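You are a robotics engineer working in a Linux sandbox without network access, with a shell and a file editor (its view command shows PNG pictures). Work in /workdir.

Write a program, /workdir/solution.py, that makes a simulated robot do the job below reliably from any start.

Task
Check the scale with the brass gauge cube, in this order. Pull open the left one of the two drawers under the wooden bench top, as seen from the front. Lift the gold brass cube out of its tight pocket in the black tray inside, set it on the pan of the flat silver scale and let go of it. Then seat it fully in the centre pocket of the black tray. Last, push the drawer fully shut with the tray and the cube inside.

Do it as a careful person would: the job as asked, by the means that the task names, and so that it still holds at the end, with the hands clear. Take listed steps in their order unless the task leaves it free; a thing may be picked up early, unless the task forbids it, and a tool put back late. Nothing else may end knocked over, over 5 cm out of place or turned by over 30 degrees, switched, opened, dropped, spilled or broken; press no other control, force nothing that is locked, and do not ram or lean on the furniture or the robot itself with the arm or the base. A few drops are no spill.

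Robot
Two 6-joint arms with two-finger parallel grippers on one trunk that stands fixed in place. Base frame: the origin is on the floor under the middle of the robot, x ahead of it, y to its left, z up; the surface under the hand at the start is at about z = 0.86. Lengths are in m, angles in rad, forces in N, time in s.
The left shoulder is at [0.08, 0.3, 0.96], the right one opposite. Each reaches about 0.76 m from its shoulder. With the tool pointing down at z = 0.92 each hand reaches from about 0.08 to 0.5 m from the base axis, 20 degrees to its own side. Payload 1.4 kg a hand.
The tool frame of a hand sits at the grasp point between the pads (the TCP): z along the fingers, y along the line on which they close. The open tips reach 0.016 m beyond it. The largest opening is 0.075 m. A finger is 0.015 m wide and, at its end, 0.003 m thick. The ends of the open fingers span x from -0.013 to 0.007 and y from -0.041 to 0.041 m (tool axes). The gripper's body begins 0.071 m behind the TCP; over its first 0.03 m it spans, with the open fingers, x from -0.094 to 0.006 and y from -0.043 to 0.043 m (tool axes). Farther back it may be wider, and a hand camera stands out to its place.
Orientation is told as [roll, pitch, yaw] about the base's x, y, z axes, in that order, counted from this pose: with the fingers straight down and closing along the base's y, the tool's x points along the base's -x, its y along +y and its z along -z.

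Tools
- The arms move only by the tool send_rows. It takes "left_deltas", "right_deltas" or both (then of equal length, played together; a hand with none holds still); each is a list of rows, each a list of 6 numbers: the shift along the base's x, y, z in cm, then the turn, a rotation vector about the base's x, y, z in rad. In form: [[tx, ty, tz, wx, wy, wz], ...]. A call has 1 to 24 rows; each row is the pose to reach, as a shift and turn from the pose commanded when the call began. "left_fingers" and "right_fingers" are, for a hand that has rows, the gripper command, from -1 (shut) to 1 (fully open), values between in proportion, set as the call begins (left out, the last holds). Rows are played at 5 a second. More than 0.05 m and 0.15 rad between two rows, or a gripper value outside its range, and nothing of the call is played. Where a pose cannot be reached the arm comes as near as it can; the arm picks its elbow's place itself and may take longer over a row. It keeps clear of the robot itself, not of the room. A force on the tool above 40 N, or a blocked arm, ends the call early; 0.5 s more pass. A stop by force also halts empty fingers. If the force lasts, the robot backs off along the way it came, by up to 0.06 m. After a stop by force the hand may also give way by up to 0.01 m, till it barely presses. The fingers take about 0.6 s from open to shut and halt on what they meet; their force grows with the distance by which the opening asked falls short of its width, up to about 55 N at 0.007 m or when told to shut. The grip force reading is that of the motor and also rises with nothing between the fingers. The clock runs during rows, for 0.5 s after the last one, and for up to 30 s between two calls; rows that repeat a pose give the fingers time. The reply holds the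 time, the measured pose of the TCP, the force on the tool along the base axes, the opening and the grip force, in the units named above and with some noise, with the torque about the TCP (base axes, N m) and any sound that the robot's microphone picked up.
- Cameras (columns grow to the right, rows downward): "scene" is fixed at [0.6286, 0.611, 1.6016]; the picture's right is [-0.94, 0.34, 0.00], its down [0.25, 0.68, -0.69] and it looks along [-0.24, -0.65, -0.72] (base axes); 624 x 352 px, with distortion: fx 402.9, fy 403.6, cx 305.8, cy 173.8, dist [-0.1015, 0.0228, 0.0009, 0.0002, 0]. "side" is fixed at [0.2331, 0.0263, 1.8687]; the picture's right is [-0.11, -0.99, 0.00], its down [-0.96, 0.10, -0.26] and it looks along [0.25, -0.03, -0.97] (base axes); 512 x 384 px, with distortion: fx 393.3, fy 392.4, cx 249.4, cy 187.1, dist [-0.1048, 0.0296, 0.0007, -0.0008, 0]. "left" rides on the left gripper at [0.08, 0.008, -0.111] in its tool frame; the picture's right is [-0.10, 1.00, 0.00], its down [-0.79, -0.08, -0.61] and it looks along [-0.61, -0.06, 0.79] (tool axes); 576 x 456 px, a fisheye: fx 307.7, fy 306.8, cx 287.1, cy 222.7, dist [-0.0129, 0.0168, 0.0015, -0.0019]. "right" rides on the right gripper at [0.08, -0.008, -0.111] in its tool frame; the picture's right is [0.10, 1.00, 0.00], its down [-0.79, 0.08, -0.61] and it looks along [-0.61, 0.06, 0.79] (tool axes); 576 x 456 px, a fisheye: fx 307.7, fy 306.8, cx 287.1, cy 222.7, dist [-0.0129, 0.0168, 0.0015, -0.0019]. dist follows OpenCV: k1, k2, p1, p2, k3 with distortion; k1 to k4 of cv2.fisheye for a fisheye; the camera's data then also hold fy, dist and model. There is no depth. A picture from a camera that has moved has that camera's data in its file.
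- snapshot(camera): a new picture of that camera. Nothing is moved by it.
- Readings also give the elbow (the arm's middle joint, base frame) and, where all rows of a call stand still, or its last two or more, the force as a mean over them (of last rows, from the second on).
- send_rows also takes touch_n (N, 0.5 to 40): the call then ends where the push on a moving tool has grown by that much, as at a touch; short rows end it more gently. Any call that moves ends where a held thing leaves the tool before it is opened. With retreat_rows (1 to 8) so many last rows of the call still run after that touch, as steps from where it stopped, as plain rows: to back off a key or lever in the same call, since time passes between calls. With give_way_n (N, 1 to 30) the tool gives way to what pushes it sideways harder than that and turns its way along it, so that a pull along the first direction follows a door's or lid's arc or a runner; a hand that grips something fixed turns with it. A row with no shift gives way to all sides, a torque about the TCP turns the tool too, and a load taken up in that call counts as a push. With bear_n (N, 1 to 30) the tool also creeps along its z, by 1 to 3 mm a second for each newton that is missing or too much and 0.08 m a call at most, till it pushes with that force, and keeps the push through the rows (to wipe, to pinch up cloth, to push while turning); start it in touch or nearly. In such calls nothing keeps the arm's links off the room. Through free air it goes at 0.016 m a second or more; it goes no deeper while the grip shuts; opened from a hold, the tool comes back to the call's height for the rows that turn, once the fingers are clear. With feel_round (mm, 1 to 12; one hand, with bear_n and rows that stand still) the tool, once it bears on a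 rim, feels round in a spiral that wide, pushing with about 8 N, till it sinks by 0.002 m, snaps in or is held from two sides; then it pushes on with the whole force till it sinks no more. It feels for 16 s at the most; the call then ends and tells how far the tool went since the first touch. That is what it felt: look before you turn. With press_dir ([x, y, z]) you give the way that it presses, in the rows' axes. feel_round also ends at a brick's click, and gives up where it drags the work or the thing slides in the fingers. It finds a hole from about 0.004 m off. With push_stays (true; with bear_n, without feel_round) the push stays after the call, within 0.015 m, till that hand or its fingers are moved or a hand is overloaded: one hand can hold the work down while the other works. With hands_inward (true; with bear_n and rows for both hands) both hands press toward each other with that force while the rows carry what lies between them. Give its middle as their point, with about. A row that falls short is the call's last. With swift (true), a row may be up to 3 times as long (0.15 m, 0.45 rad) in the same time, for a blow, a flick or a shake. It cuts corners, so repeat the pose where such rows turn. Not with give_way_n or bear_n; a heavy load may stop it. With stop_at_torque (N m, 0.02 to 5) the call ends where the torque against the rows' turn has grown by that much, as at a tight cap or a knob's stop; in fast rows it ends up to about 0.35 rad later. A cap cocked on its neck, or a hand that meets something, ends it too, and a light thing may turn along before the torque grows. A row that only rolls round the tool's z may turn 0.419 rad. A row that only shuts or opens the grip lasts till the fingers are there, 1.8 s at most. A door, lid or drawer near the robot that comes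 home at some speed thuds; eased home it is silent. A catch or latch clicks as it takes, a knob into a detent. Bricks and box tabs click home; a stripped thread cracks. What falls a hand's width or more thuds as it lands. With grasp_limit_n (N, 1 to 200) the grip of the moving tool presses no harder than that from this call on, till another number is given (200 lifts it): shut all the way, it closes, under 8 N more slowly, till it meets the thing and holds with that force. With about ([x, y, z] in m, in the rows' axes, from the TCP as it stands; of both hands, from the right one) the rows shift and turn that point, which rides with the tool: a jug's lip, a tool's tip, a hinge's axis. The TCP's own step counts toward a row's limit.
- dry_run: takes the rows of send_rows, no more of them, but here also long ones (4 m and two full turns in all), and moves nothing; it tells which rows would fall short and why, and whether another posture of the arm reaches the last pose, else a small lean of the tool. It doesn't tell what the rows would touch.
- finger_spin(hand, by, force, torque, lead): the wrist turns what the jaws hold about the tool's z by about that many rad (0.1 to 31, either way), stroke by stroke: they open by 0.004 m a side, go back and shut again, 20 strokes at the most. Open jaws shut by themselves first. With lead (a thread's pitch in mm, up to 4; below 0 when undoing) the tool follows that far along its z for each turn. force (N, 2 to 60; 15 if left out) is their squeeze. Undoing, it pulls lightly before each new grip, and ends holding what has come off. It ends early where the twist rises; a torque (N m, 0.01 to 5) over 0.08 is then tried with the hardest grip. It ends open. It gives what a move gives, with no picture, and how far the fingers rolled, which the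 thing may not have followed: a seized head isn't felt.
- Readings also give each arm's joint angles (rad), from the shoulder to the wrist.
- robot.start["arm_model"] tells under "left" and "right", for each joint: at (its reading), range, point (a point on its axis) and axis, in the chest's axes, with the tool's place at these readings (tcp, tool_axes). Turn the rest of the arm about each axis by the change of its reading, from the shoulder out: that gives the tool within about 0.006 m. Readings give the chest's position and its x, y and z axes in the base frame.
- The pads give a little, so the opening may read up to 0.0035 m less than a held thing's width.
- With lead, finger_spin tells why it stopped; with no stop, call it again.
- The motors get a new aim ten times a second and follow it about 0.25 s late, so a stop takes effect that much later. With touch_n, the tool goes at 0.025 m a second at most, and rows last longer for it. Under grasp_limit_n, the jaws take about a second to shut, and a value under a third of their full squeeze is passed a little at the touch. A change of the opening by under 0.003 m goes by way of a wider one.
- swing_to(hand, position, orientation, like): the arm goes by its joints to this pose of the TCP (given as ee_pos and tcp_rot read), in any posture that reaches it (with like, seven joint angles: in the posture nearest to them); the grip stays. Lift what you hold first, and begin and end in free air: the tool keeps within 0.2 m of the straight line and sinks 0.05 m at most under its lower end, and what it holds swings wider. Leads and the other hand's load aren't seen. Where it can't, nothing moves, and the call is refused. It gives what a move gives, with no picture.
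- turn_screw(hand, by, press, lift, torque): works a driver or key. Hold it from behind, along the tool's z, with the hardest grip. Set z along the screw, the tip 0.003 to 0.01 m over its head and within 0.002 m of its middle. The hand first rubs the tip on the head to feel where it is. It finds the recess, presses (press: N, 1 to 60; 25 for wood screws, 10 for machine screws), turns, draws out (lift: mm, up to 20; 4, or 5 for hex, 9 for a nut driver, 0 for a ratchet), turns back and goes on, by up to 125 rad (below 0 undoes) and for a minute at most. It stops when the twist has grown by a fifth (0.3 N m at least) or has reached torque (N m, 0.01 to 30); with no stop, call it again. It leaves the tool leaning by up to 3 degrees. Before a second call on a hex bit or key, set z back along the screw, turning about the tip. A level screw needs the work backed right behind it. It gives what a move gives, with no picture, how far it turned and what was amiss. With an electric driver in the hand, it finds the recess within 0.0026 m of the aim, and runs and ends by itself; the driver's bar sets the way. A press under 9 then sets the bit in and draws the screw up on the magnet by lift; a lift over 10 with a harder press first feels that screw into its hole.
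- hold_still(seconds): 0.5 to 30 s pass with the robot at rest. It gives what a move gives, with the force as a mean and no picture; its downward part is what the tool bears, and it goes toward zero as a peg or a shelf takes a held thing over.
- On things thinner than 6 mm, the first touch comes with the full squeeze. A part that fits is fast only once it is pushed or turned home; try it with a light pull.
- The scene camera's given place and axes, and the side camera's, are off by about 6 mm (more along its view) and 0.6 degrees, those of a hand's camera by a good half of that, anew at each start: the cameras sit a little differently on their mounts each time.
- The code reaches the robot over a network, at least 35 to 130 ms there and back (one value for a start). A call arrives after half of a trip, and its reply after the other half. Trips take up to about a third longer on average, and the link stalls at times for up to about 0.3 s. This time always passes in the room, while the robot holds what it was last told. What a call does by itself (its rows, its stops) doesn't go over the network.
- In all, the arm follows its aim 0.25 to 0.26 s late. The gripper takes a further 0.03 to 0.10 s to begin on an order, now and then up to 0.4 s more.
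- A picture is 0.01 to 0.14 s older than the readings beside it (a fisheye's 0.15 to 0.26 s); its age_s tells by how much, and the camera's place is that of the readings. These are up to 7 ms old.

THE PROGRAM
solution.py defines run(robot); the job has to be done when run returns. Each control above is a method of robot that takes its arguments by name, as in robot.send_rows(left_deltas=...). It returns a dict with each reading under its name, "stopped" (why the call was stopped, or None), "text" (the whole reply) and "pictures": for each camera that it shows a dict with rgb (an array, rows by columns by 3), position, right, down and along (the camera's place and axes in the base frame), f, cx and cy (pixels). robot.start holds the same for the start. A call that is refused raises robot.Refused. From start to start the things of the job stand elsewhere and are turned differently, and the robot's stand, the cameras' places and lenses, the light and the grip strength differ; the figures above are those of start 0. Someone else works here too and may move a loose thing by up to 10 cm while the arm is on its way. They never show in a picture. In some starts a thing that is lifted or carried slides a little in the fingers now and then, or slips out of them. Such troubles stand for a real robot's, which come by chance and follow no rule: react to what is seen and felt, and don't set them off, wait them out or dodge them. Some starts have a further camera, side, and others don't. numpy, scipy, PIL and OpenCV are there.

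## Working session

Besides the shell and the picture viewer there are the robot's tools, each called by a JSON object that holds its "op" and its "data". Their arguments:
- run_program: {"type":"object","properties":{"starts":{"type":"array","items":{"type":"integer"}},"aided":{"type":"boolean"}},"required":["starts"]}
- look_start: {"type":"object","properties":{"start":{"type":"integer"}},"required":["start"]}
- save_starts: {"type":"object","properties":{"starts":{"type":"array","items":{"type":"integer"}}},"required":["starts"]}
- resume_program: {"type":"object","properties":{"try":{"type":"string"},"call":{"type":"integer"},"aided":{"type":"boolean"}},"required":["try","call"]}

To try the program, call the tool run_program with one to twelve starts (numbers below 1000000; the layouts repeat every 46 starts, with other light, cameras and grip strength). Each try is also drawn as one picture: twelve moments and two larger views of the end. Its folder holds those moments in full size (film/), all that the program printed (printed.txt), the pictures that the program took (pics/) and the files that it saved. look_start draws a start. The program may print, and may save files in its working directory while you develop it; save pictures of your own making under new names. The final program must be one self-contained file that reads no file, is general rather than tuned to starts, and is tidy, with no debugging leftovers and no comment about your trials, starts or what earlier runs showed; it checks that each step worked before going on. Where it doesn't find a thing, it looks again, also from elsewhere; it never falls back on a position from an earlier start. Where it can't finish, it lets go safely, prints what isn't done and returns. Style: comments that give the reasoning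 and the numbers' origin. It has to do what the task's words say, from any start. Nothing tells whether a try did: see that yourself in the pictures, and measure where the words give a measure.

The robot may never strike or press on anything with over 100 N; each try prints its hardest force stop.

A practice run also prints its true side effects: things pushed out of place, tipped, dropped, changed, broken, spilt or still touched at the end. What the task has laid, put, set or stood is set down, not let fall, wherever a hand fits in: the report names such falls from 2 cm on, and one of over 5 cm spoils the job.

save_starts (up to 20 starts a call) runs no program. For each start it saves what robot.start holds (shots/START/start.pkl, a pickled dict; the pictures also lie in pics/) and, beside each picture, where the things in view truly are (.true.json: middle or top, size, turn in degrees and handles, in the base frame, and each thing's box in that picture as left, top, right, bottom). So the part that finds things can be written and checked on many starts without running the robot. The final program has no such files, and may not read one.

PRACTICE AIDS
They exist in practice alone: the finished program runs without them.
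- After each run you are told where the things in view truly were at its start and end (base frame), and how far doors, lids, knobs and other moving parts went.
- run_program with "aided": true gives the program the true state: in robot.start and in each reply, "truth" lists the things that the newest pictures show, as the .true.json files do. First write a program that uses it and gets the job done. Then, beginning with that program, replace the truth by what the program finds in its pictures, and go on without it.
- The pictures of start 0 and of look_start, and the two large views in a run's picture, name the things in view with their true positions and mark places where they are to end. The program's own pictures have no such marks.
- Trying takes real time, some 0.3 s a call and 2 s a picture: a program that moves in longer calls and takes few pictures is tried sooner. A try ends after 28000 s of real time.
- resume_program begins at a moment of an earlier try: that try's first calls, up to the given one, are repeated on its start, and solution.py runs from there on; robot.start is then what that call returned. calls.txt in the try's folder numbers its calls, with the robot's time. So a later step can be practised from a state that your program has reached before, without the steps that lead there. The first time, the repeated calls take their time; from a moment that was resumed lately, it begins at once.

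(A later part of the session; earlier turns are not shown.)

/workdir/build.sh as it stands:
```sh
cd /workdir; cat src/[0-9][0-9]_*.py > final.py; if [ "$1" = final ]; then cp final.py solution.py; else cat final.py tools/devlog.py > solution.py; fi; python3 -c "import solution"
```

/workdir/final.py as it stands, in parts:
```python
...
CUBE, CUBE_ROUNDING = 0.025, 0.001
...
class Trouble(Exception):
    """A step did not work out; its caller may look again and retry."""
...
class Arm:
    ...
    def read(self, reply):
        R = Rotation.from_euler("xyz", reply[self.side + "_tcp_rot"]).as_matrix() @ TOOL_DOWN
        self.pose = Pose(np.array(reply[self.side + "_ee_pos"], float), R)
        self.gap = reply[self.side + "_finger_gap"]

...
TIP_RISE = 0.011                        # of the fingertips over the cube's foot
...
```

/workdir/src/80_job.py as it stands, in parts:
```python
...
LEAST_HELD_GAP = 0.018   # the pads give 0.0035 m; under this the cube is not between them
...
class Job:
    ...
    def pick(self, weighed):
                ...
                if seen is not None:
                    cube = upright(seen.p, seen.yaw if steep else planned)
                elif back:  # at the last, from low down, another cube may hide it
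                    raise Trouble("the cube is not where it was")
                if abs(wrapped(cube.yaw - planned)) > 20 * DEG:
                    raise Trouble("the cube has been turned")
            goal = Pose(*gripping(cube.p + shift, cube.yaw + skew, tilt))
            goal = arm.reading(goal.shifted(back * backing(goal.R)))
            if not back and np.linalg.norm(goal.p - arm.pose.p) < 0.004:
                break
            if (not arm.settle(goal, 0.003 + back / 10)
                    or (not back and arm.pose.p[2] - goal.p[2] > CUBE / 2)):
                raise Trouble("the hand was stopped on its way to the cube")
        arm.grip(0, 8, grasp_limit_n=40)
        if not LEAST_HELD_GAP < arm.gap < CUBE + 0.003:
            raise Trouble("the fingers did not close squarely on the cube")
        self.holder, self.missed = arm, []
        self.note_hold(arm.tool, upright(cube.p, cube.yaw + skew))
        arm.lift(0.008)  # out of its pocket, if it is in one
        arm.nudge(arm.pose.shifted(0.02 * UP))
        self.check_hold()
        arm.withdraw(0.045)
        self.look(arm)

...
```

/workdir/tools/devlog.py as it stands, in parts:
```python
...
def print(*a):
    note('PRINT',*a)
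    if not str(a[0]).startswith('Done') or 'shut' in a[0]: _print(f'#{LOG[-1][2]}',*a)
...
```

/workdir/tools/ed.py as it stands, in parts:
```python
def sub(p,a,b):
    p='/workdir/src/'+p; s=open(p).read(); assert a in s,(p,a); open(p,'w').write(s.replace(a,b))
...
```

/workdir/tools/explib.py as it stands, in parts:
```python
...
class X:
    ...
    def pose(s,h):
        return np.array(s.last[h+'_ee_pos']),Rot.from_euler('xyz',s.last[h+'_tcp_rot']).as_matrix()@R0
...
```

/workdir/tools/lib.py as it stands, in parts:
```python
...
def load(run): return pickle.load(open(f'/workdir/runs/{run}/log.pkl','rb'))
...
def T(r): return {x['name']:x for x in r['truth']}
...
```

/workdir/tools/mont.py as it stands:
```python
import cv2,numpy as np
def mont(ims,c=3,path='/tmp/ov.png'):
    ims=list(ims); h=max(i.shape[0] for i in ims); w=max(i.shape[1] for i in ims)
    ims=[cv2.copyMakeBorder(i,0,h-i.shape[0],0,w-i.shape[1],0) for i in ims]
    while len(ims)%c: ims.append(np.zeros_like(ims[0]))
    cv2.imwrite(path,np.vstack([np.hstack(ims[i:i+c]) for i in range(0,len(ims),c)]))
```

{"op": "run_program", "data": {"starts": [1036,1037,1038,1039,1041,1043], "aided": true}}

```text
start 1036: the program ran to its end; ended at 278 s after 156 calls; force stops 2, the hardest at 43 N; side effects: none; picture: runs/051_start1036/film.png
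truly, at the start (base frame, m): left inspection bench drawer middle [0.851, -0.167, 0.737], slid to 0.0 (shut 0.0, open 0.445); parts scale pan top [0.684, -0.26, 0.878], turned -135.0 degrees; parts scale tare button middle [0.572, -0.226, 0.879], slid to -0.0 (shut 0.0, open 0.002); hand brush middle [0.318, -0.502, 0.899], turned -132.0 degrees; parts scale middle [0.672, -0.247, 0.869], turned -135.0 degrees; inspection card middle [0.537, -0.636, 0.86], turned -131.0 degrees; right inspection bench drawer middle [0.35, -0.667, 0.737], slid to 0.0 (shut 0.0, open 0.445)
truly, at the end (base frame, m): left inspection bench drawer middle [0.851, -0.167, 0.737], slid to -0.0 (shut 0.0, open 0.445); parts scale pan top [0.684, -0.26, 0.878], turned -135.0 degrees; hand brush middle [0.318, -0.502, 0.899], turned -132.0 degrees; inspection card middle [0.537, -0.636, 0.86], turned -131.0 degrees; right inspection bench drawer middle [0.35, -0.667, 0.737], slid to 0.0 (shut 0.0, open 0.445)
truly, parts that move: left inspection bench drawer slides from 0 (shut) to 445 (open) mm: 0 at the start, 0 to 424 on the way, -0 at the end; parts scale tare button slides from 0 (shut) to 2 (open) mm: -0 at the start, -0 to -0 on the way, -0 at the end; right inspection bench drawer slides from 0 (shut) to 445 (open) mm: 0 at the start, 0 to 0 on the way, 0 at the end; press ram slides from 0 (shut) to 38 (open) mm: -0 at the start, -0 to -0 on the way, -0 at the end; press lever turns from 0 (shut) to 90 (open) degrees: -0 at the start, -0 to -0 on the way, -0 at the end
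#26 Setback: the tray has been moved.
#82 Setback: the tray has been moved.
#99 SCEN placed (43, 14.5, 1)
#155 Done: shut the drawer.

start 1037: the program ran to its end; ended at 294 s after 174 calls; force stops 0; side effects: none; picture: runs/051_start1037/film.png
truly, at the start (base frame, m): left inspection bench drawer middle [0.851, -0.167, 0.737], slid to 0.0 (shut 0.0, open 0.445); parts scale pan top [0.684, -0.26, 0.878], turned -135.0 degrees; parts scale tare button middle [0.572, -0.226, 0.879], slid to -0.0 (shut 0.0, open 0.002); hand brush middle [0.318, -0.502, 0.899], turned -132.0 degrees; parts scale middle [0.672, -0.247, 0.869], turned -135.0 degrees; inspection card middle [0.537, -0.636, 0.86], turned -131.0 degrees; right inspection bench drawer middle [0.35, -0.667, 0.737], slid to 0.0 (shut 0.0, open 0.445)
truly, at the end (base frame, m): left inspection bench drawer middle [0.851, -0.167, 0.737], slid to -0.0 (shut 0.0, open 0.445); brass cube middle [0.792, -0.175, 0.727], turned 45.0 degrees; parts scale pan top [0.684, -0.26, 0.878], turned -135.0 degrees; black sample tray middle centre pocket top [0.792, -0.173, 0.715], turned -134.0 degrees; hand brush middle [0.318, -0.502, 0.899], turned -132.0 degrees; inspection card middle [0.537, -0.636, 0.86], turned -131.0 degrees; right inspection bench drawer middle [0.35, -0.667, 0.737], slid to 0.0 (shut 0.0, open 0.445); microfibre cloth middle [0.131, -0.812, 0.863]
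truly, parts that move: left inspection bench drawer slides from 0 (shut) to 445 (open) mm: 0 at the start, 0 to 428.4 on the way, -0 at the end; parts scale tare button slides from 0 (shut) to 2 (open) mm: -0 at the start, -0 to -0 on the way, -0 at the end; right inspection bench drawer slides from 0 (shut) to 445 (open) mm: 0 at the start, 0 to 0 on the way, 0 at the end; press ram slides from 0 (shut) to 38 (open) mm: -0 at the start, -0 to -0 on the way, -0 at the end; press lever turns from 0 (shut) to 90 (open) degrees: -0 at the start, -0 to -0 on the way, -0 at the end
#110 SCEN placed (-42, 14.5, 1)
#173 Done: shut the drawer.

start 1038: the program ran to its end; ended at 269 s after 154 calls; force stops 0; side effects: none; picture: runs/051_start1038/film.png
truly, at the start (base frame, m): left inspection bench drawer middle [0.819, -0.016, 0.737], slid to 0.0 (shut 0.0, open 0.445); parts scale pan top [0.768, -0.2, 0.878], turned -90.0 degrees; parts scale tare button middle [0.664, -0.255, 0.879], slid to -0.0 (shut 0.0, open 0.002)
truly, at the end (base frame, m): left inspection bench drawer middle [0.819, -0.016, 0.737], slid to -0.0 (shut 0.0, open 0.445); parts scale pan top [0.768, -0.2, 0.878], turned -90.0 degrees
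truly, parts that move: left inspection bench drawer slides from 0 (shut) to 445 (open) mm: 0 at the start, 0 to 340.6 on the way, -0 at the end; parts scale tare button slides from 0 (shut) to 2 (open) mm: -0 at the start, -0 to -0 on the way, -0 at the end; press ram slides from 0 (shut) to 38 (open) mm: -0 at the start, -0 to -0 on the way, -0 at the end; press lever turns from 0 (shut) to 90 (open) degrees: -0 at the start, -0 to -0 on the way, -0 at the end
#94 SCEN placed (43, 14.5, 1)
#153 Done: shut the drawer.

start 1039: the program ran to its end; ended at 261 s after 153 calls; force stops 0; side effects: none; picture: runs/051_start1039/film.png
truly, at the start (base frame, m): left inspection bench drawer middle [0.816, -0.131, 0.737], slid to 0.0 (shut 0.0, open 0.445); parts scale pan top [0.649, -0.225, 0.878], turned -135.0 degrees; parts scale tare button middle [0.537, -0.19, 0.879], slid to -0.0 (shut 0.0, open 0.002); hand brush middle [0.283, -0.467, 0.899], turned -132.0 degrees; parts scale middle [0.636, -0.212, 0.869], turned -135.0 degrees; inspection card middle [0.502, -0.601, 0.86], turned -131.0 degrees; right inspection bench drawer middle [0.315, -0.632, 0.737], slid to 0.0 (shut 0.0, open 0.445)
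truly, at the end (base frame, m): left inspection bench drawer middle [0.816, -0.131, 0.737], slid to -0.0 (shut 0.0, open 0.445); parts scale pan top [0.649, -0.225, 0.878], turned -135.0 degrees; hand brush middle [0.283, -0.467, 0.899], turned -132.0 degrees; inspection card middle [0.502, -0.601, 0.86], turned -131.0 degrees; right inspection bench drawer middle [0.315, -0.632, 0.737], slid to 0.0 (shut 0.0, open 0.445); reject dish middle [0.431, -0.757, 0.881], turned -135.0 degrees; microfibre cloth middle [0.096, -0.777, 0.863]
truly, parts that move: left inspection bench drawer slides from 0 (shut) to 445 (open) mm: 0 at the start, 0 to 404.8 on the way, -0 at the end; parts scale tare button slides from 0 (shut) to 2 (open) mm: -0 at the start, -0 to -0 on the way, -0 at the end; right inspection bench drawer slides from 0 (shut) to 445 (open) mm: 0 at the start, 0 to 0 on the way, 0 at the end; press ram slides from 0 (shut) to 38 (open) mm: -0 at the start, -0 to -0 on the way, -0 at the end; press lever turns from 0 (shut) to 90 (open) degrees: -0 at the start, -0 to -0 on the way, -0 at the end
#94 SCEN placed (43, 14.5, 1)
#152 Done: shut the drawer.

start 1041: the program ran to its end; ended at 355 s after 213 calls; force stops 0; side effects: none; picture: runs/051_start1041/film.png
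truly, at the start (base frame, m): left inspection bench drawer middle [0.78, -0.237, 0.737], slid to 0.0 (shut 0.0, open 0.445); parts scale pan top [0.614, -0.331, 0.878], turned -135.0 degrees; parts scale tare button middle [0.501, -0.296, 0.879], slid to -0.0 (shut 0.0, open 0.002); parts scale middle [0.601, -0.318, 0.869], turned -135.0 degrees; hand brush middle [0.247, -0.573, 0.899], turned -132.0 degrees
truly, at the end (base frame, m): left inspection bench drawer middle [0.78, -0.237, 0.737], slid to -0.0 (shut 0.0, open 0.445); brass cube middle [0.775, -0.43, 0.727], turned -136.0 degrees; parts scale pan top [0.614, -0.331, 0.878], turned -135.0 degrees; hand brush middle [0.247, -0.573, 0.899], turned -132.0 degrees; parts scale tare button middle [0.501, -0.296, 0.879], slid to -0.0 (shut 0.0, open 0.002); inspection card middle [0.467, -0.707, 0.86], turned -131.0 degrees; parts scale middle [0.601, -0.318, 0.869], turned -135.0 degrees
truly, parts that move: left inspection bench drawer slides from 0 (shut) to 445 (open) mm: 0 at the start, 0 to 379.9 on the way, -0 at the end; parts scale tare button slides from 0 (shut) to 2 (open) mm: -0 at the start, -0 to -0 on the way, -0 at the end; press ram slides from 0 (shut) to 38 (open) mm: -0 at the start, -0 to -0 on the way, -0 at the end; press lever turns from 0 (shut) to 90 (open) degrees: -0 at the start, -0 to -0 on the way, -0 at the end
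#114 SCEN placed (-14.5, 42, 0)
#212 Done: shut the drawer.

start 1043: the program ran to its end; ended at 483 s after 293 calls; force stops 0; side effects: brass cube was dropped, not set down; picture: runs/051_start1043/film.png
truly, at the start (base frame, m): left inspection bench drawer middle [0.869, 0.034, 0.737], slid to 0.0 (shut 0.0, open 0.445); parts scale pan top [0.818, -0.15, 0.878], turned -90.0 degrees; parts scale tare button middle [0.714, -0.205, 0.879], slid to -0.0 (shut 0.0, open 0.002)
truly, at the end (base frame, m): left inspection bench drawer middle [0.869, 0.034, 0.737], slid to -0.0 (shut 0.0, open 0.445); brass cube middle [0.837, -0.161, 0.727], turned -92.0 degrees; parts scale pan top [0.818, -0.15, 0.878], turned -90.0 degrees; black sample tray middle centre pocket top [0.838, -0.16, 0.715], turned -91.0 degrees
truly, parts that move: left inspection bench drawer slides from 0 (shut) to 445 (open) mm: 0 at the start, 0 to 403.9 on the way, -0 at the end; parts scale tare button slides from 0 (shut) to 2 (open) mm: -0 at the start, -0 to -0 on the way, -0 at the end; press ram slides from 0 (shut) to 38 (open) mm: -0 at the start, -0 to -0 on the way, -0 at the end
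#39 Setback: the cube has slipped out of the fingers.
#60 Setback: the cube has slipped out of the fingers.
#75 Setback: the cube has slipped out of the fingers.
#232 SCEN placed (43, 14.5, 1)
#292 Done: shut the drawer.
```

```bash
cd /workdir && sh build.sh; python3 tools/oc2.py 051 | tr -d "'"; for s in 1036 1037 1038 1039 1041 1043; do grep -A14 "SCEN placed" runs/051_start$s/log.txt | grep "grip cost" | head -1;  grep inspect runs/051_start$s/log.txt | cut -c1-200; done; sed -n '/^#33 /,/^#80 /p' runs/051_start1043/log.txt | cut -c1-210 | grep -v "settle<pick\|bearings drift.*  $"
```

```text
051 1036 br[-42, -42] pl[42, 42] st[-42, 42] 
051 1037 br[-42, -42] pl[42, 42] st[-42, 42] 
051 1038 br[-42, -42] pl[42, 42] st[-42, 42] 
051 1039 br[-42, -42] pl[42, 42] st[-42, 42] 
051 1041 br[-42, -42] pl[42, 42] st[-42, 42] 
051 1043 br[-42, -42] pl[42, 42] st[-42, 42] [(pick, [-43, -41, 12]), (travel<land<set_do, [30, -20, 15]), (pick, [35, -16, 15])]
   grip cost 9.5 right heading 91 shift [ 0.1 -8. ] tilt 28 opening 0.417
   inspect True az22 el43 r0.23 along -0.4 across 0.9 off 0.8 | az111 el42 r0.23 along -2.4 across 2.0 off 0.5  TRUE cube rel [-0.7 -0.7 12. ] yaw -2.0 tilt 0
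   grip cost 9.5 left heading -89 shift [ 0.1 -8. ] tilt 8 opening 0.417
   inspect True az11 el51 r0.20 along -1.2 across -0.6 off 1.6 | az-75 el43 r0.24 along -0.4 across -0.8 off 1.5  TRUE cube rel [ 2.1 -0.7 12. ] yaw -1.0 tilt 0
   grip cost 0.0 right heading 89 shift [0. 0.] tilt 12 opening 0.336
   inspect True az33 el55 r0.21 along -0.7 across 1.2 off 1.3 | az121 el44 r0.21 along -2.0 across 1.7 off 1.2  TRUE cube rel [-1. -1. 12.] yaw -37.0 tilt 90
   grip cost 8.4 right heading 90 shift [ 0. -8.] tilt 28 opening 0.398
   inspect True az21 el46 r0.21 along -1.9 across 1.5 off 1.0 | az101 el42 r0.24 along -2.7 across -1.5 off 1.9  TRUE cube rel [-1.4  1.4 12. ] yaw 1.0 tilt 0
   grip cost 19.5 right heading 1 shift [0. 0.] tilt 52 opening 0.382
   inspect True az4 el43 r0.23 along -3.0 across 0.5 off 0.6 | az4 el42 r0.23 along -3.8 across 1.4 off 0.7  TRUE cube rel [ 0.   1.4 12. ] yaw -1.0 tilt 0
   grip cost 1.7 right heading -88 shift [0. 0.] tilt -4 opening 0.398
   inspect True az42 el51 r0.19 along -1.2 across 0.3 off 1.2 | az-34 el52 r0.19 along -0.8 across -0.9 off 1.6  TRUE cube rel [-1. -1. 12.] yaw -1.0 tilt 0
#36 t=64.6 l grip<pick n=8 d=[0. 0. 0.] p=[0.3884, -0.2122, 0.7664] F=[-2.2, 3.1, -0.5] gap=0.0246/37.7  
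#37 t=65.6 l lift<pick n=2 d=[ 1.4 -2.   7.8] p=[0.3887, -0.2119, 0.7684] F=[-3.1, 4.7, -1.6] gap=0.0246/37.3  
#38 t=67.2 l lift<pick n=2 d=[ 1.  -1.5  5.9] p=[0.3903, -0.2139, 0.7726] F=[6.7, -10.2, -1.2] gap=0.0241/33.6  
#39 t=68.8 l pick n=3 d=[-1.3  1.8 20.1] p=[0.3885, -0.2106, 0.785] F=[-9.2, 14.2, 0.8] gap=0.0/27.9 stopped in row 3 (left hand): the held thing left the tool; the commanded pose is now the measured one ['stop
PRINT Setback: the cube has slipped out of the fingers.
#40 t=70.4 l grip<get_clear n=4 d=[0. 0. 0.] p=[0.3888, -0.2119, 0.7853] F=[1.2, -1.0, 0.5] gap=0.0457/0.1  
#41 t=71.9 l withdraw<get_clear n=5 d=[-1.  14.1 48. ] p=[0.3854, -0.1973, 0.8227] F=[8.9, -13.8, -0.5] gap=0.0457/0.1  
#42 t=74.9 l travel<face<survey n=7 d=[-5.5 78.  69.6] p=[0.3824, -0.1202, 0.8949] F=[5.6, -7.5, 1.1] gap=0.0748/0.1  
#43 snap left survey<find_missing TRUE cube rel [-43. -41.  12.] yaw 0.0 tilt 0
   spot [-42.6 -42.   12.7] yaw -0.3 lean [0.1 0.4]
   survey opening 0.398 true 0.4039 tray (array([-236.8, -186.7]), 1) scale [ 133.  -188.6] ['err [ 5. 10. -8.] yaw -1.0 lean [-3.7 -0.2  3.1]']
   grip cost 27.8 right heading 91 shift [0. 0.] tilt 16 opening 0.398
   grip cost 27.8 right heading 91 shift [0. 0.] tilt 16 opening 0.398
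   grip cost 26.3 right heading 1 shift [0. 0.] tilt -8 opening 0.443
   grip cost 33.1 left heading -89 shift [0. 0.] tilt 40 opening 0.348
   grip cost 36.8 right heading 91 shift [0. 0.] tilt 16 opening 0.298
   grip cost 27.8 right heading 91 shift [0. 0.] tilt 16 opening 0.398
#44 t=86.8 l travel<park<pick n=19 d=[-142.1  558.4  197.5] p=[0.244, 0.4398, 1.1026] F=[1.5, 0.5, 3.3] gap=0.0748/0.0  
#45 t=91.7 r travel<pick n=18 d=[ 151.1  225.8 -247.5] p=[0.3931, -0.2117, 0.8565] F=[0.0, -1.1, 2.3] gap=0.0459/0.0  
#46 snap right take_bearings<pick TRUE cube rel [-43. -41.  12.] yaw 0.0 tilt 0
   spot [-42.  -42.8  12.6] yaw 0.6 lean [-0.   0.4]
#48 snap right take_bearings<pick TRUE cube rel [-43. -41.  12.] yaw 0.0 tilt 0
   spot [-42.2 -41.4  12.7] yaw 0.1 lean [ 0.2 -0.5]
#50 snap right take_bearings<pick TRUE cube rel [-43. -41.  12.] yaw 0.0 tilt 0
   spot [-42.2 -41.3  12.2] yaw 0.2 lean [ 0.1 -1.9]
#52 snap right take_bearings<pick TRUE cube rel [-43. -41.  12.] yaw 0.0 tilt 0
   spot [-43.  -41.4  12.6] yaw 0.1 lean [ 0.  -1.3]
#53 t=103.6 r grip<pick n=8 d=[0. 0. 0.] p=[0.3969, -0.1964, 0.742] F=[-1.4, -0.5, 0.7] gap=0.0246/38.7  
#54 t=104.6 r lift<pick n=2 d=[4.7 1.3 7.5] p=[0.3973, -0.1967, 0.7425] F=[1.1, -0.4, -3.5] gap=0.0246/38.1  
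#55 t=105.5 r lift<pick n=2 d=[4.3 1.2 7.2] p=[0.3994, -0.1958, 0.7475] F=[2.8, 0.4, -3.7] gap=0.0246/38.2  
#56 t=106.5 r lift<pick n=2 d=[3.3 0.9 5.8] p=[0.402, -0.1954, 0.7532] F=[2.7, -0.4, -3.5] gap=0.0246/38.4  
#57 t=107.7 r pick n=3 d=[ 0.  0. 20.] p=[0.3996, -0.1964, 0.7714] F=[-0.2, 0.5, -4.4] gap=0.0246/38.4  
#58 t=109.2 r withdraw<pick n=5 d=[-0.3 -6.9 44.5] p=[0.3998, -0.2013, 0.8158] F=[-0.2, -0.4, -4.9] gap=0.0246/38.4  
#59 snap right pick TRUE cube rel [-40. -44.  86.] yaw 0.0 tilt 1
#60 t=113.9 r travel<land<set_down n=13 d=[109.4 159.2  17.7] p=[0.5455, -0.1361, 0.8541] F=[6.1, 2.7, -1.1] gap=0.0001/4.3 stopped in row 9 (right hand): the held thing left the tool; the commanded pose is now
PRINT Setback: the cube has slipped out of the fingers.
#61 t=117.0 r travel<face<survey n=12 d=[-66.3 -14.   43. ] p=[0.478, -0.1538, 0.8927] F=[-0.4, -0.4, -2.2] gap=0.0743/0.1  
#62 snap right survey<find_missing TRUE cube rel [ 30. -20.  15.] yaw 15.0 tilt 0
   spot [ 33.9 -24.2  12. ] yaw 14.2 lean [-0.2  0.3]
   survey opening 0.398 true 0.4039 tray (array([-236.8, -186.7]), 1) scale [ 133.  -188.6] ['err [-0. -0.  0.] yaw -1.0 lean [ 2.3  0.8 -0.9]']
   grip cost 32.6 right heading 106 shift [-2.1  7.7] tilt 12 opening 0.398
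   grip cost 32.6 right heading 106 shift [-2.1  7.7] tilt 12 opening 0.398
   grip cost 32.4 right heading 106 shift [-2.1  7.7] tilt 12 opening 0.443
   grip cost 40.7 right heading 106 shift [-2.1  7.7] tilt 12 opening 0.348
   grip cost 78.8 left heading -74 shift [-2.1  7.7] tilt 56 opening 0.298
   grip cost 32.6 right heading 106 shift [-2.1  7.7] tilt 12 opening 0.398
#63 t=124.7 r travel<pick n=14 d=[ -3.8 -33.4 -45.2] p=[0.4781, -0.1832, 0.8608] F=[5.6, 2.5, 1.6] gap=0.0464/0.1  
#64 snap right take_bearings<pick TRUE cube rel [ 30. -20.  15.] yaw 15.0 tilt 0
   spot [ 29.5 -18.8  11.9] yaw 13.8 lean [-0.3  0.8]
#66 snap right take_bearings<pick TRUE cube rel [ 30. -20.  15.] yaw 15.0 tilt 0
   spot [ 29.1 -19.1  13. ] yaw 15.5 lean [-0.1 -0.1]
#68 snap right take_bearings<pick TRUE cube rel [ 30. -20.  15.] yaw 15.0 tilt 0
   spot [ 29.1 -19.6  13.8] yaw 15.7 lean [ 0.2 -0.8]
#70 snap right take_bearings<pick TRUE cube rel [ 30. -20.  15.] yaw 15.0 tilt 0
   spot [ 29.2 -19.7  13.9] yaw 15.4 lean [ 0.3 -1.5]
#71 t=137.2 r grip<pick n=8 d=[0. 0. 0.] p=[0.4684, -0.1669, 0.743] F=[-1.1, -0.3, 2.2] gap=0.0246/34.1  
#72 t=138.1 r lift<pick n=2 d=[3.9 1.4 7.6] p=[0.4685, -0.1666, 0.7437] F=[7.1, 1.3, -1.5] gap=0.0246/34.1  
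#73 t=139.1 r lift<pick n=2 d=[3.4 1.2 7. ] p=[0.4689, -0.1658, 0.7442] F=[5.5, 1.0, -3.6] gap=0.0246/33.8  
#74 t=140.0 r lift<pick n=2 d=[3.1 1.1 6.6] p=[0.4714, -0.1661, 0.7496] F=[7.1, 2.7, -4.9] gap=0.0246/34.0  
#75 t=141.8 r pick n=3 d=[ 0.  0. 20.] p=[0.4721, -0.165, 0.7721] F=[0.3, -0.3, -0.2] gap=0.0003/44.1 stopped in row 3 (right hand): the held thing left the tool; the commanded pose is now the measured one ['st
PRINT Setback: the cube has slipped out of the fingers.
#76 t=143.5 r grip<get_clear n=4 d=[0. 0. 0.] p=[0.4721, -0.1652, 0.7721] F=[-0.6, -0.6, 0.1] gap=0.0465/0.0  
#77 t=145.2 r withdraw<get_clear n=5 d=[ 1.3 -5.6 49.7] p=[0.4685, -0.1696, 0.8147] F=[-3.4, 0.3, -2.4] gap=0.0465/0.1  
#78 t=148.6 r travel<face<survey n=14 d=[-73.5  16.8  76.3] p=[0.4002, -0.154, 0.8955] F=[5.7, 1.5, 0.9] gap=0.0749/0.1  
#79 snap right survey<find_missing TRUE cube rel [ 35. -16.  15.] yaw 16.0 tilt 0
   spot [ 37.8 -16.8  12.4] yaw 13.7 lean [-0.3  0.3]
   survey opening 0.398 true 0.4039 tray (array([-236.8, -185.8]), 1) scale [ 133.  -188.6] ['err [-1. -2. -1.] yaw -1.0 lean [ 1.2  0.7 -1. ]']
   grip cost 32.9 right heading 105 shift [0. 0.] tilt 16 opening 0.398
   grip cost 32.9 right heading 105 shift [0. 0.] tilt 16 opening 0.398
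   grip cost 32.6 right heading 105 shift [0. 0.] tilt 12 opening 0.443
   grip cost 40.5 right heading 105 shift [0. 0.] tilt 16 opening 0.348
   grip cost 67.5 left heading -75 shift [-2.1  7.7] tilt 56 opening 0.298
   grip cost 32.9 right heading 105 shift [0. 0.] tilt 16 opening 0.398
#80 t=159.5 r travel<pick n=14 d=[ 82.7 -32.2 -44.9] p=[0.4813, -0.1845, 0.8556] F=[-8.9, -2.8, 0.0] gap=0.046/0.0  
```

```bash
cd /workdir && sed -n '/^#22 /,/^#37 /p' runs/051_start1043/log.txt | cut -c1-190; grep -n "press<land\|grip<release\|thud\|PRINT" -A1 runs/051_start1043/log.txt | grep -v "^--\|lift<release\|get_clear" | cut -c1-200 | head -60
```

```text
#22 snap left take_bearings<pick TRUE cube rel [-42. -42.  12.] yaw 0.0 tilt 0
   bearings drift [-7.1 -9.2  5.9] lean [-3.8 -0.2  3.4]  
   spot [-41.8 -42.2  12.8] yaw 2.1 lean [-0.3  0.5]
#23 t=51.2 l settle<pick n=6 d=[ -7.1 -17.7 -50.8] p=[0.3875, -0.1897, 0.8109] F=[-1.6, 3.6, 1.2] gap=0.0458/0.0  
#24 snap left take_bearings<pick TRUE cube rel [-42. -42.  12.] yaw 0.0 tilt 0
   bearings drift [-0.2 -2.  -0.2] lean [-3.8  0.1  3.3]  
   spot [-42.  -41.7  13.2] yaw 0.5 lean [0.2 0.5]
#25 t=53.4 l settle<pick n=4 d=[  0.6 -10.7 -31.5] p=[0.3892, -0.2003, 0.7796] F=[-9.9, 13.7, 1.9] gap=0.0458/0.1  
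#26 snap left take_bearings<pick TRUE cube rel [-42. -42.  12.] yaw 0.0 tilt 0
   bearings drift [ 0.5 -1.2  0.6] lean [-4.2  0.5  3.1]  
   spot [-42.3 -42.1  12.5] yaw -0.2 lean [0.1 0.4]
#27 t=55.5 l settle<pick n=3 d=[ -1.   -7.6 -25.4] p=[0.3895, -0.2087, 0.7541] F=[-8.6, 12.5, 1.8] gap=0.0458/0.1  
#28 snap left take_bearings<pick TRUE cube rel [-42. -42.  12.] yaw 0.0 tilt 0
   bearings drift [ 0.3 -2.8 -0.3] lean [-3.8 -0.   3.2]  
   spot [-42.  -43.8  12.4] yaw -0.2 lean [ 0.4 -0.4]
#29 t=57.2 l settle<pick n=1 d=[-1.5 -2.1  1.2] p=[0.3887, -0.21, 0.7563] F=[-8.4, 10.4, 1.9] gap=0.0458/0.0  
#30 t=58.0 l settle<pick n=1 d=[-2.2 -1.1 -0.6] p=[0.3853, -0.2104, 0.7527] F=[2.8, -3.2, 0.5] gap=0.0458/0.0  
#31 t=58.7 l settle<pick n=1 d=[ 1.3 -0.9  2.9] p=[0.385, -0.2104, 0.7505] F=[-3.3, 5.3, 0.1] gap=0.0458/0.1  
#32 snap left take_bearings<pick TRUE cube rel [-42. -42.  12.] yaw 0.0 tilt 0
   bearings drift [ 0.3 -0.2  0.6] lean [-4.   0.2  3.1]  
   spot [-42.  -43.1  12.4] yaw 0.3 lean [ 0.2 -0.6]
#33 t=60.4 l settle<pick n=1 d=[2.8 0.  5. ] p=[0.3854, -0.21, 0.7512] F=[-0.5, 2.6, -1.0] gap=0.0458/0.1  
#34 t=61.1 l settle<pick n=1 d=[ 1.4 -0.8  5. ] p=[0.3849, -0.2084, 0.7517] F=[-5.7, 7.8, -1.2] gap=0.0458/0.1  
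#35 t=61.9 l settle<pick n=1 d=[ 1.7 -2.2  4.5] p=[0.3871, -0.2092, 0.7551] F=[-4.3, 6.4, -0.1] gap=0.0458/0.0  
#36 t=64.6 l grip<pick n=8 d=[0. 0. 0.] p=[0.3884, -0.2122, 0.7664] F=[-2.2, 3.1, -0.5] gap=0.0246/37.7  
#37 t=65.6 l lift<pick n=2 d=[ 1.4 -2.   7.8] p=[0.3887, -0.2119, 0.7684] F=[-3.1, 4.7, -1.6] gap=0.0246/37.3  
20:PRINT Done: open the left drawer.
21-#17 t=36.0 l travel<face<survey n=16 d=[165.6 -64.8 143.5] p=[0.4086, -0.0274, 0.9662] F=[-1.1, 0.2, -0.1] gap=0.075/0.0  
63:PRINT Setback: the cube has slipped out of the fingers.
101:PRINT Setback: the cube has slipped out of the fingers.
102-#61 t=117.0 r travel<face<survey n=12 d=[-66.3 -14.   43. ] p=[0.478, -0.1538, 0.8927] F=[-0.4, -0.4, -2.2] gap=0.0743/0.1  
133:PRINT Setback: the cube has slipped out of the fingers.
182:#105 t=194.2 r press<land<set_down n=6 d=[0. 0. 0.] p=[0.5296, -0.0293, 0.7347] F=[-0.9, -0.3, 0.8] gap=0.0245/38.0  
183:#106 t=195.9 r press<land<set_down n=6 d=[0. 0. 0.] p=[0.5318, -0.0278, 0.734] F=[-3.1, -1.9, 4.1] gap=0.0245/37.3  
184:#107 t=198.3 r grip<release<set_down n=6 d=[0. 0. 0.] p=[0.5317, -0.0272, 0.7349] F=[-0.5, 0.2, -0.2] gap=0.0457/0.0  
241:#143 t=250.8 r press<land<set_down n=6 d=[0. 0. 0.] p=[0.764, -0.1906, 0.9062] F=[-9.6, -1.5, 0.7] gap=0.0246/38.3  
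242:#144 t=252.6 r press<land<set_down n=6 d=[0. 0. 0.] p=[0.7672, -0.191, 0.9059] F=[-0.3, 0.8, 2.7] gap=0.0246/38.5  
243:#145 t=254.5 r grip<release<set_down n=6 d=[0. 0. 0.] p=[0.7678, -0.1912, 0.9038] F=[1.1, 0.7, 1.3] gap=0.0455/0.0  
252:PRINT Done: set the cube on the scale.
253-   grip cost 67.3 right heading 6 shift [0. 0.] tilt 68 opening 0.398
303:#184 t=304.9 r press<land<set_down n=6 d=[0. 0. 0.] p=[0.5273, -0.02, 0.7456] F=[-1.0, -0.5, -0.1] gap=0.0246/37.7  
304:#185 t=306.7 r press<land<set_down n=6 d=[0. 0. 0.] p=[0.5296, -0.0183, 0.7372] F=[-12.6, -3.6, 4.3] gap=0.0246/37.3  
305:#186 t=308.4 r press<land<set_down n=6 d=[0. 0. 0.] p=[0.5299, -0.0161, 0.7367] F=[-6.5, -0.8, 4.3] gap=0.0246/37.1  
306:#187 t=311.2 r grip<release<set_down n=6 d=[0. 0. 0.] p=[0.5301, -0.0164, 0.7378] F=[0.0, 0.1, -0.3] gap=0.0455/0.1  
363:#225 t=360.1 r press<land<_set_down n=6 d=[0. 0. 0.] p=[0.4868, -0.134, 0.7524] F=[0.4, -0.3, 1.1] gap=0.0245/33.3  
364:#226 t=361.9 r press<land<_set_down n=6 d=[0. 0. 0.] p=[0.487, -0.1339, 0.752] F=[-0.7, -1.0, 3.8] gap=0.0245/33.1  
365:#227 t=364.2 r grip<release<_set_down n=6 d=[0. 0. 0.] p=[0.4868, -0.1342, 0.7527] F=[-2.7, -2.0, 0.5] gap=0.0456/0.1  
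373:PRINT SCEN placed (43, 14.5, 1)
374-   grip cost 1.7 right heading -88 shift [0. 0.] tilt -4 opening 0.398
419:#263 t=416.1 r press<land<seat n=6 d=[0. 0. 0.] p=[0.4418, -0.16, 0.7452] F=[-3.2, -0.1, 5.1] gap=0.0247/36.5  
420:#264 t=417.8 r press<land<seat n=6 d=[0. 0. 0.] p=[0.4421, -0.1598, 0.7451] F=[-2.0, 0.1, 5.9] gap=0.0247/36.7  
421-#265 t=418.6 r seat<set_down<_set_down n=1 d=[0. 0. 4.] p=[0.4422, -0.1602, 0.7453] F=[-0.3, -0.1, 3.7] gap=0.0247/36.2  
434:#274 t=429.5 r grip<release<set_down n=6 d=[0. 0. 0.] p=[0.4192, -0.1776, 0.7431] F=[2.0, 0.6, -0.5] gap=0.0458/0.3  
448:PRINT Done: seat the cube in the centre pocket.
449-#283 t=453.7 r travel<shut_drawer n=21 d=[-156.9   72.5   51.6] p=[0.2673, -0.0811, 0.8504] F=[2.1, 3.0, -0.6] gap=0.0/22.9  
459:PRINT Done: shut the drawer.
460-#293 t=483.1 r travel<park<let_go n=24 d=[-361.8 -356.3  321.7] p=[0.2477, -0.4426, 1.0898] F=[-1.7, 0.7, -4.0] gap=0.0/22.7  
```

```bash
cd /workdir && cat > /tmp/g1.py <<'EOF'
import re,glob
import numpy as np
rows=[]
for f in sorted(glob.glob('/workdir/runs/0[45]*/log.txt'))+sorted(glob.glob('/workdir/runs/039*/log.txt')):
    L=open(f).read().split('\n'); prev=None; n=0
    for i,l in enumerate(L):
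        m=re.match(r'#(\d+) t=\S+ \w (\S+) n=\d+ d=\[([^]]*)\] p=\[([^]]*)\]',l)
        if not m: continue
        p=np.array(m.group(4).split(','),float)
        if m.group(2).startswith('travel<pick'): n=0
        if m.group(2).startswith('settle<pick'): n+=1
        if m.group(2).startswith('grip<pick'):
            after=' '.join(L[i:i+14]); slip='slipped' in after
            hand=re.search(r'in hand \[([^]]*)\]',after)
            rows.append((f.split('/')[-2],int(m.group(1)),(p-prev)*1000,n,slip,p[2]))
        prev=p
D=np.array([r[2] for r in rows]); print(len(rows))
print('dz',np.percentile(D[:,2],[0,1,5,25,50,75,95,99,100]).round(1)); print('dxy',np.percentile(np.hypot(D[:,0],D[:,1]),[50,75,95,99,100]).round(1))
print('settles',np.bincount([r[3] for r in rows]))
for r in sorted(rows,key=lambda r:-r[2][2])[:10]: print(r[0],r[1],r[2].round(1),r[3:])
z=[(r[5],r[0],r[1],r[4]) for r in rows if r[5]<0.8]; z.sort(reverse=True); print(z[:8])
EOF
python3 /tmp/g1.py; cat > solution.py <<'EOF'
def run(robot):
    robot.hold_still(seconds=1)
EOF
```

```text
280
dz [-5.  -4.2 -2.9 -1.  -0.2  0.3  1.7  3.  11.3]
dxy [ 1.   1.8  3.   4.  12.5]
settles [ 0  0  0 93 83 39 22 15  7  6  3  6  1  2  3]
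051_start1043 36 [ 1.3 -3.  11.3] (9, True, np.float64(0.7664))
043_start16 91 [ 3.6 -0.9  3.6] (3, True, np.float64(0.9059))
039_start35 125 [-9.5  8.2  3.6] (10, False, np.float64(0.7446))
042_start41 121 [2.5 0.3 2.8] (4, False, np.float64(0.9161))
045_start1022 80 [1.9 0.9 2.6] (4, False, np.float64(0.9222))
041_start37 104 [ 2.1 -0.4  2.3] (4, False, np.float64(0.8903))
050_start1029 119 [-0.3 -0.4  2.2] (11, False, np.float64(0.9087))
041_start38 30 [ 1.7 -3.3  2. ] (3, False, np.float64(0.7554))
040_start37 286 [0.6 0.  1.9] (7, False, np.float64(0.7455))
043_start41 110 [1.4 1.  1.9] (3, False, np.float64(0.9139))
[(np.float64(0.7664), '051_start1043', 36, True), (np.float64(0.7558), '050_start1025', 29, False), (np.float64(0.7554), '041_start38', 30, False), (np.float64(0.7546), '040_start39', 50, False), (np.float64(0.7541), '039_start38', 30, False), (np.float64(0.7537), '040_start38', 30, False), (np.float64(0.7537), '039_start45', 32, False), (np.float64(0.7536), '043_start38', 30, False)]
```

{"op": "resume_program", "data": {"try": "runs/051_start1043", "call": 43, "aided": true}}

```text
start 1043: the program ran to its end; ended at 76 s after 1 calls; force stops 0; side effects: none; picture: runs/052_start1043/film.png
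truly, at the start (base frame, m): left inspection bench drawer middle [0.869, 0.034, 0.737], slid to 0.0 (shut 0.0, open 0.445); parts scale pan top [0.818, -0.15, 0.878], turned -90.0 degrees; parts scale tare button middle [0.714, -0.205, 0.879], slid to -0.0 (shut 0.0, open 0.002)
truly, at the end (base frame, m): left inspection bench drawer middle [0.467, 0.034, 0.737], slid to 0.4022 (shut 0.0, open 0.445); brass cube middle [0.396, -0.195, 0.729], turned -92.0 degrees; parts scale pan top [0.818, -0.15, 0.878], turned -90.0 degrees; black sample tray middle centre pocket top [0.44, -0.153, 0.715], turned -91.0 degrees; steel cube middle [0.399, -0.111, 0.727], turned -91.0 degrees; plastic cube middle [0.483, -0.112, 0.727], turned -91.0 degrees; black sample tray middle [0.44, -0.153, 0.712], turned -91.0 degrees; parts scale tare button middle [0.714, -0.205, 0.879], slid to -0.0 (shut 0.0, open 0.002); parts scale middle [0.8, -0.15, 0.869], turned -90.0 degrees
truly, parts that move: left inspection bench drawer slides from 0 (shut) to 445 (open) mm: 0 at the start, 0 to 402.2 on the way, 402.2 at the end; parts scale tare button slides from 0 (shut) to 2 (open) mm: -0 at the start, -0 to -0 on the way, -0 at the end; press ram slides from 0 (shut) to 38 (open) mm: -0 at the start, -0 to -0 on the way, -0 at the end
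```

{"op": "resume_program", "data": {"try": "runs/051_start1043", "call": 62, "aided": true}}

```text
start 1043: the program ran to its end; ended at 119 s after 1 calls; force stops 0; side effects: none; picture: runs/053_start1043/film.png
truly, at the start (base frame, m): left inspection bench drawer middle [0.869, 0.034, 0.737], slid to 0.0 (shut 0.0, open 0.445); parts scale pan top [0.818, -0.15, 0.878], turned -90.0 degrees; parts scale tare button middle [0.714, -0.205, 0.879], slid to -0.0 (shut 0.0, open 0.002)
truly, at the end (base frame, m): left inspection bench drawer middle [0.467, 0.034, 0.737], slid to 0.4021 (shut 0.0, open 0.445); brass cube middle [0.379, -0.015, 0.719], turned -57.0 degrees; parts scale pan top [0.818, -0.15, 0.878], turned -90.0 degrees; black sample tray middle centre pocket top [0.44, -0.153, 0.715], turned -91.0 degrees; plastic cube middle [0.483, -0.112, 0.727], turned -91.0 degrees; steel cube middle [0.399, -0.111, 0.727], turned -91.0 degrees; black sample tray middle [0.44, -0.153, 0.712], turned -91.0 degrees; parts scale tare button middle [0.714, -0.205, 0.879], slid to -0.0 (shut 0.0, open 0.002); parts scale middle [0.8, -0.15, 0.869], turned -90.0 degrees; blue cube tray middle [0.79, 0.1, 0.865], turned -90.0 degrees
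truly, parts that move: left inspection bench drawer slides from 0 (shut) to 445 (open) mm: 0 at the start, 0 to 402.2 on the way, 402.1 at the end; parts scale tare button slides from 0 (shut) to 2 (open) mm: -0 at the start, -0 to -0 on the way, -0 at the end
```

```bash
cd /workdir && cat runs/051_start1043/printed.txt | head -20; ls runs/051_start1043 runs/051_start1043/film; cat > /tmp/z1.py <<'EOF'
exec(open('/workdir/tools/lib.py').read())
L=load('051_start1043')
for x in L:
    r=x[-1]; t=T(r) if 'truth' in r else {}
    if 'brass cube' in t and (x[2]>96):
        if r.get('pictures') and any(k in x[0] for k in ('release','land','seat')): print(x[2],x[0],t['brass cube']['centre'],t['brass cube'].get('tilt'))
    if 'thud' in r.get('text','') or 'sound' in r.get('text',''): print('SOUND',x[2],[l for l in r['text'].split('\n') if 'thud' in l or 'sound' in l])
EOF
python3 /tmp/z1.py
```

```text
#39 Setback: the cube has slipped out of the fingers.
#60 Setback: the cube has slipped out of the fingers.
#75 Setback: the cube has slipped out of the fingers.
#232 SCEN placed (43, 14.5, 1)
#292 Done: shut the drawer.
runs/051_start1043:
calls.txt
film
film.png
fits.pkl
log.pkl
log.txt
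pics
printed.txt
solution.py

runs/051_start1043/film:
00_0s.png
01_22s.png
02_53s.png
03_70s.png
04_104s.png
05_131s.png
06_168s.png
07_212s.png
08_269s.png
09_315s.png
10_394s.png
11_483s.png
98 take_bearings<land<set_down [0.521, -0.032, 0.772] 2
102 take_bearings<land<set_down [0.524, -0.033, 0.734] 3
112 take_bearings<release<set_down [0.534, -0.028, 0.719] 0
135 take_bearings<land<set_down [0.707, -0.201, 0.969] 14
138 take_bearings<land<set_down [0.746, -0.189, 0.938] 18
141 take_bearings<land<set_down [0.772, -0.186, 0.918] 18
151 take_bearings<release<set_down [0.78, -0.188, 0.89] 0
172 take_bearings<land<set_down [0.534, -0.065, 0.844] 13
176 take_bearings<land<set_down [0.53, -0.045, 0.78] 15
180 take_bearings<land<set_down [0.526, -0.025, 0.758] 15
192 take_bearings<release<set_down [0.531, -0.016, 0.719] 0
217 take_bearings<land<_set_down [0.485, -0.124, 0.839] 7
219 take_bearings<land<_set_down [0.481, -0.132, 0.787] 8
223 take_bearings<land<_set_down [0.486, -0.141, 0.756] 8
232 take_bearings<release<_set_down [0.488, -0.14, 0.73] 0
255 take_bearings<land<seat [0.43, -0.16, 0.845] 17
258 take_bearings<land<seat [0.439, -0.156, 0.782] 17
261 take_bearings<land<seat [0.441, -0.151, 0.757] 22
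266 take_bearings<seat<set_down [0.445, -0.152, 0.733] 23
271 take_bearings<seat<set_down [0.434, -0.162, 0.734] 26
273 take_bearings<seat<set_down [0.428, -0.166, 0.734] 26
278 take_bearings<release<set_down [0.432, -0.161, 0.727] 0
```

```bash
cd /workdir && cat > /tmp/e4.py <<'EOF'
exec(open('/workdir/tools/ed.py').read())
sub('80_job.py','''            if not back and np.linalg.norm(goal.p - arm.pose.p) < 0.004:
                break
''','''            if not back and np.linalg.norm((goal.p - arm.pose.p) / [0.0055, 0.0055, 0.004]) < 1:
                break
''')
sub('80_job.py','''        if not LEAST_HELD_GAP < arm.gap < CUBE + 0.003:
            raise Trouble("the fingers did not close squarely on the cube")
''','''        if not LEAST_HELD_GAP < arm.gap < CUBE + 0.003:
            raise Trouble("the fingers did not close squarely on the cube")
        if arm.pose.p[2] - goal.p[2] > (CUBE - TIP_RISE) / 2:  # a stuck joint may give late
            raise Trouble("the fingers have only the top of the cube")
''')
EOF
python3 /tmp/e4.py && sh build.sh && awk 'length>100' final.py; cp -r src src_v13
```

```text
(no output)
```

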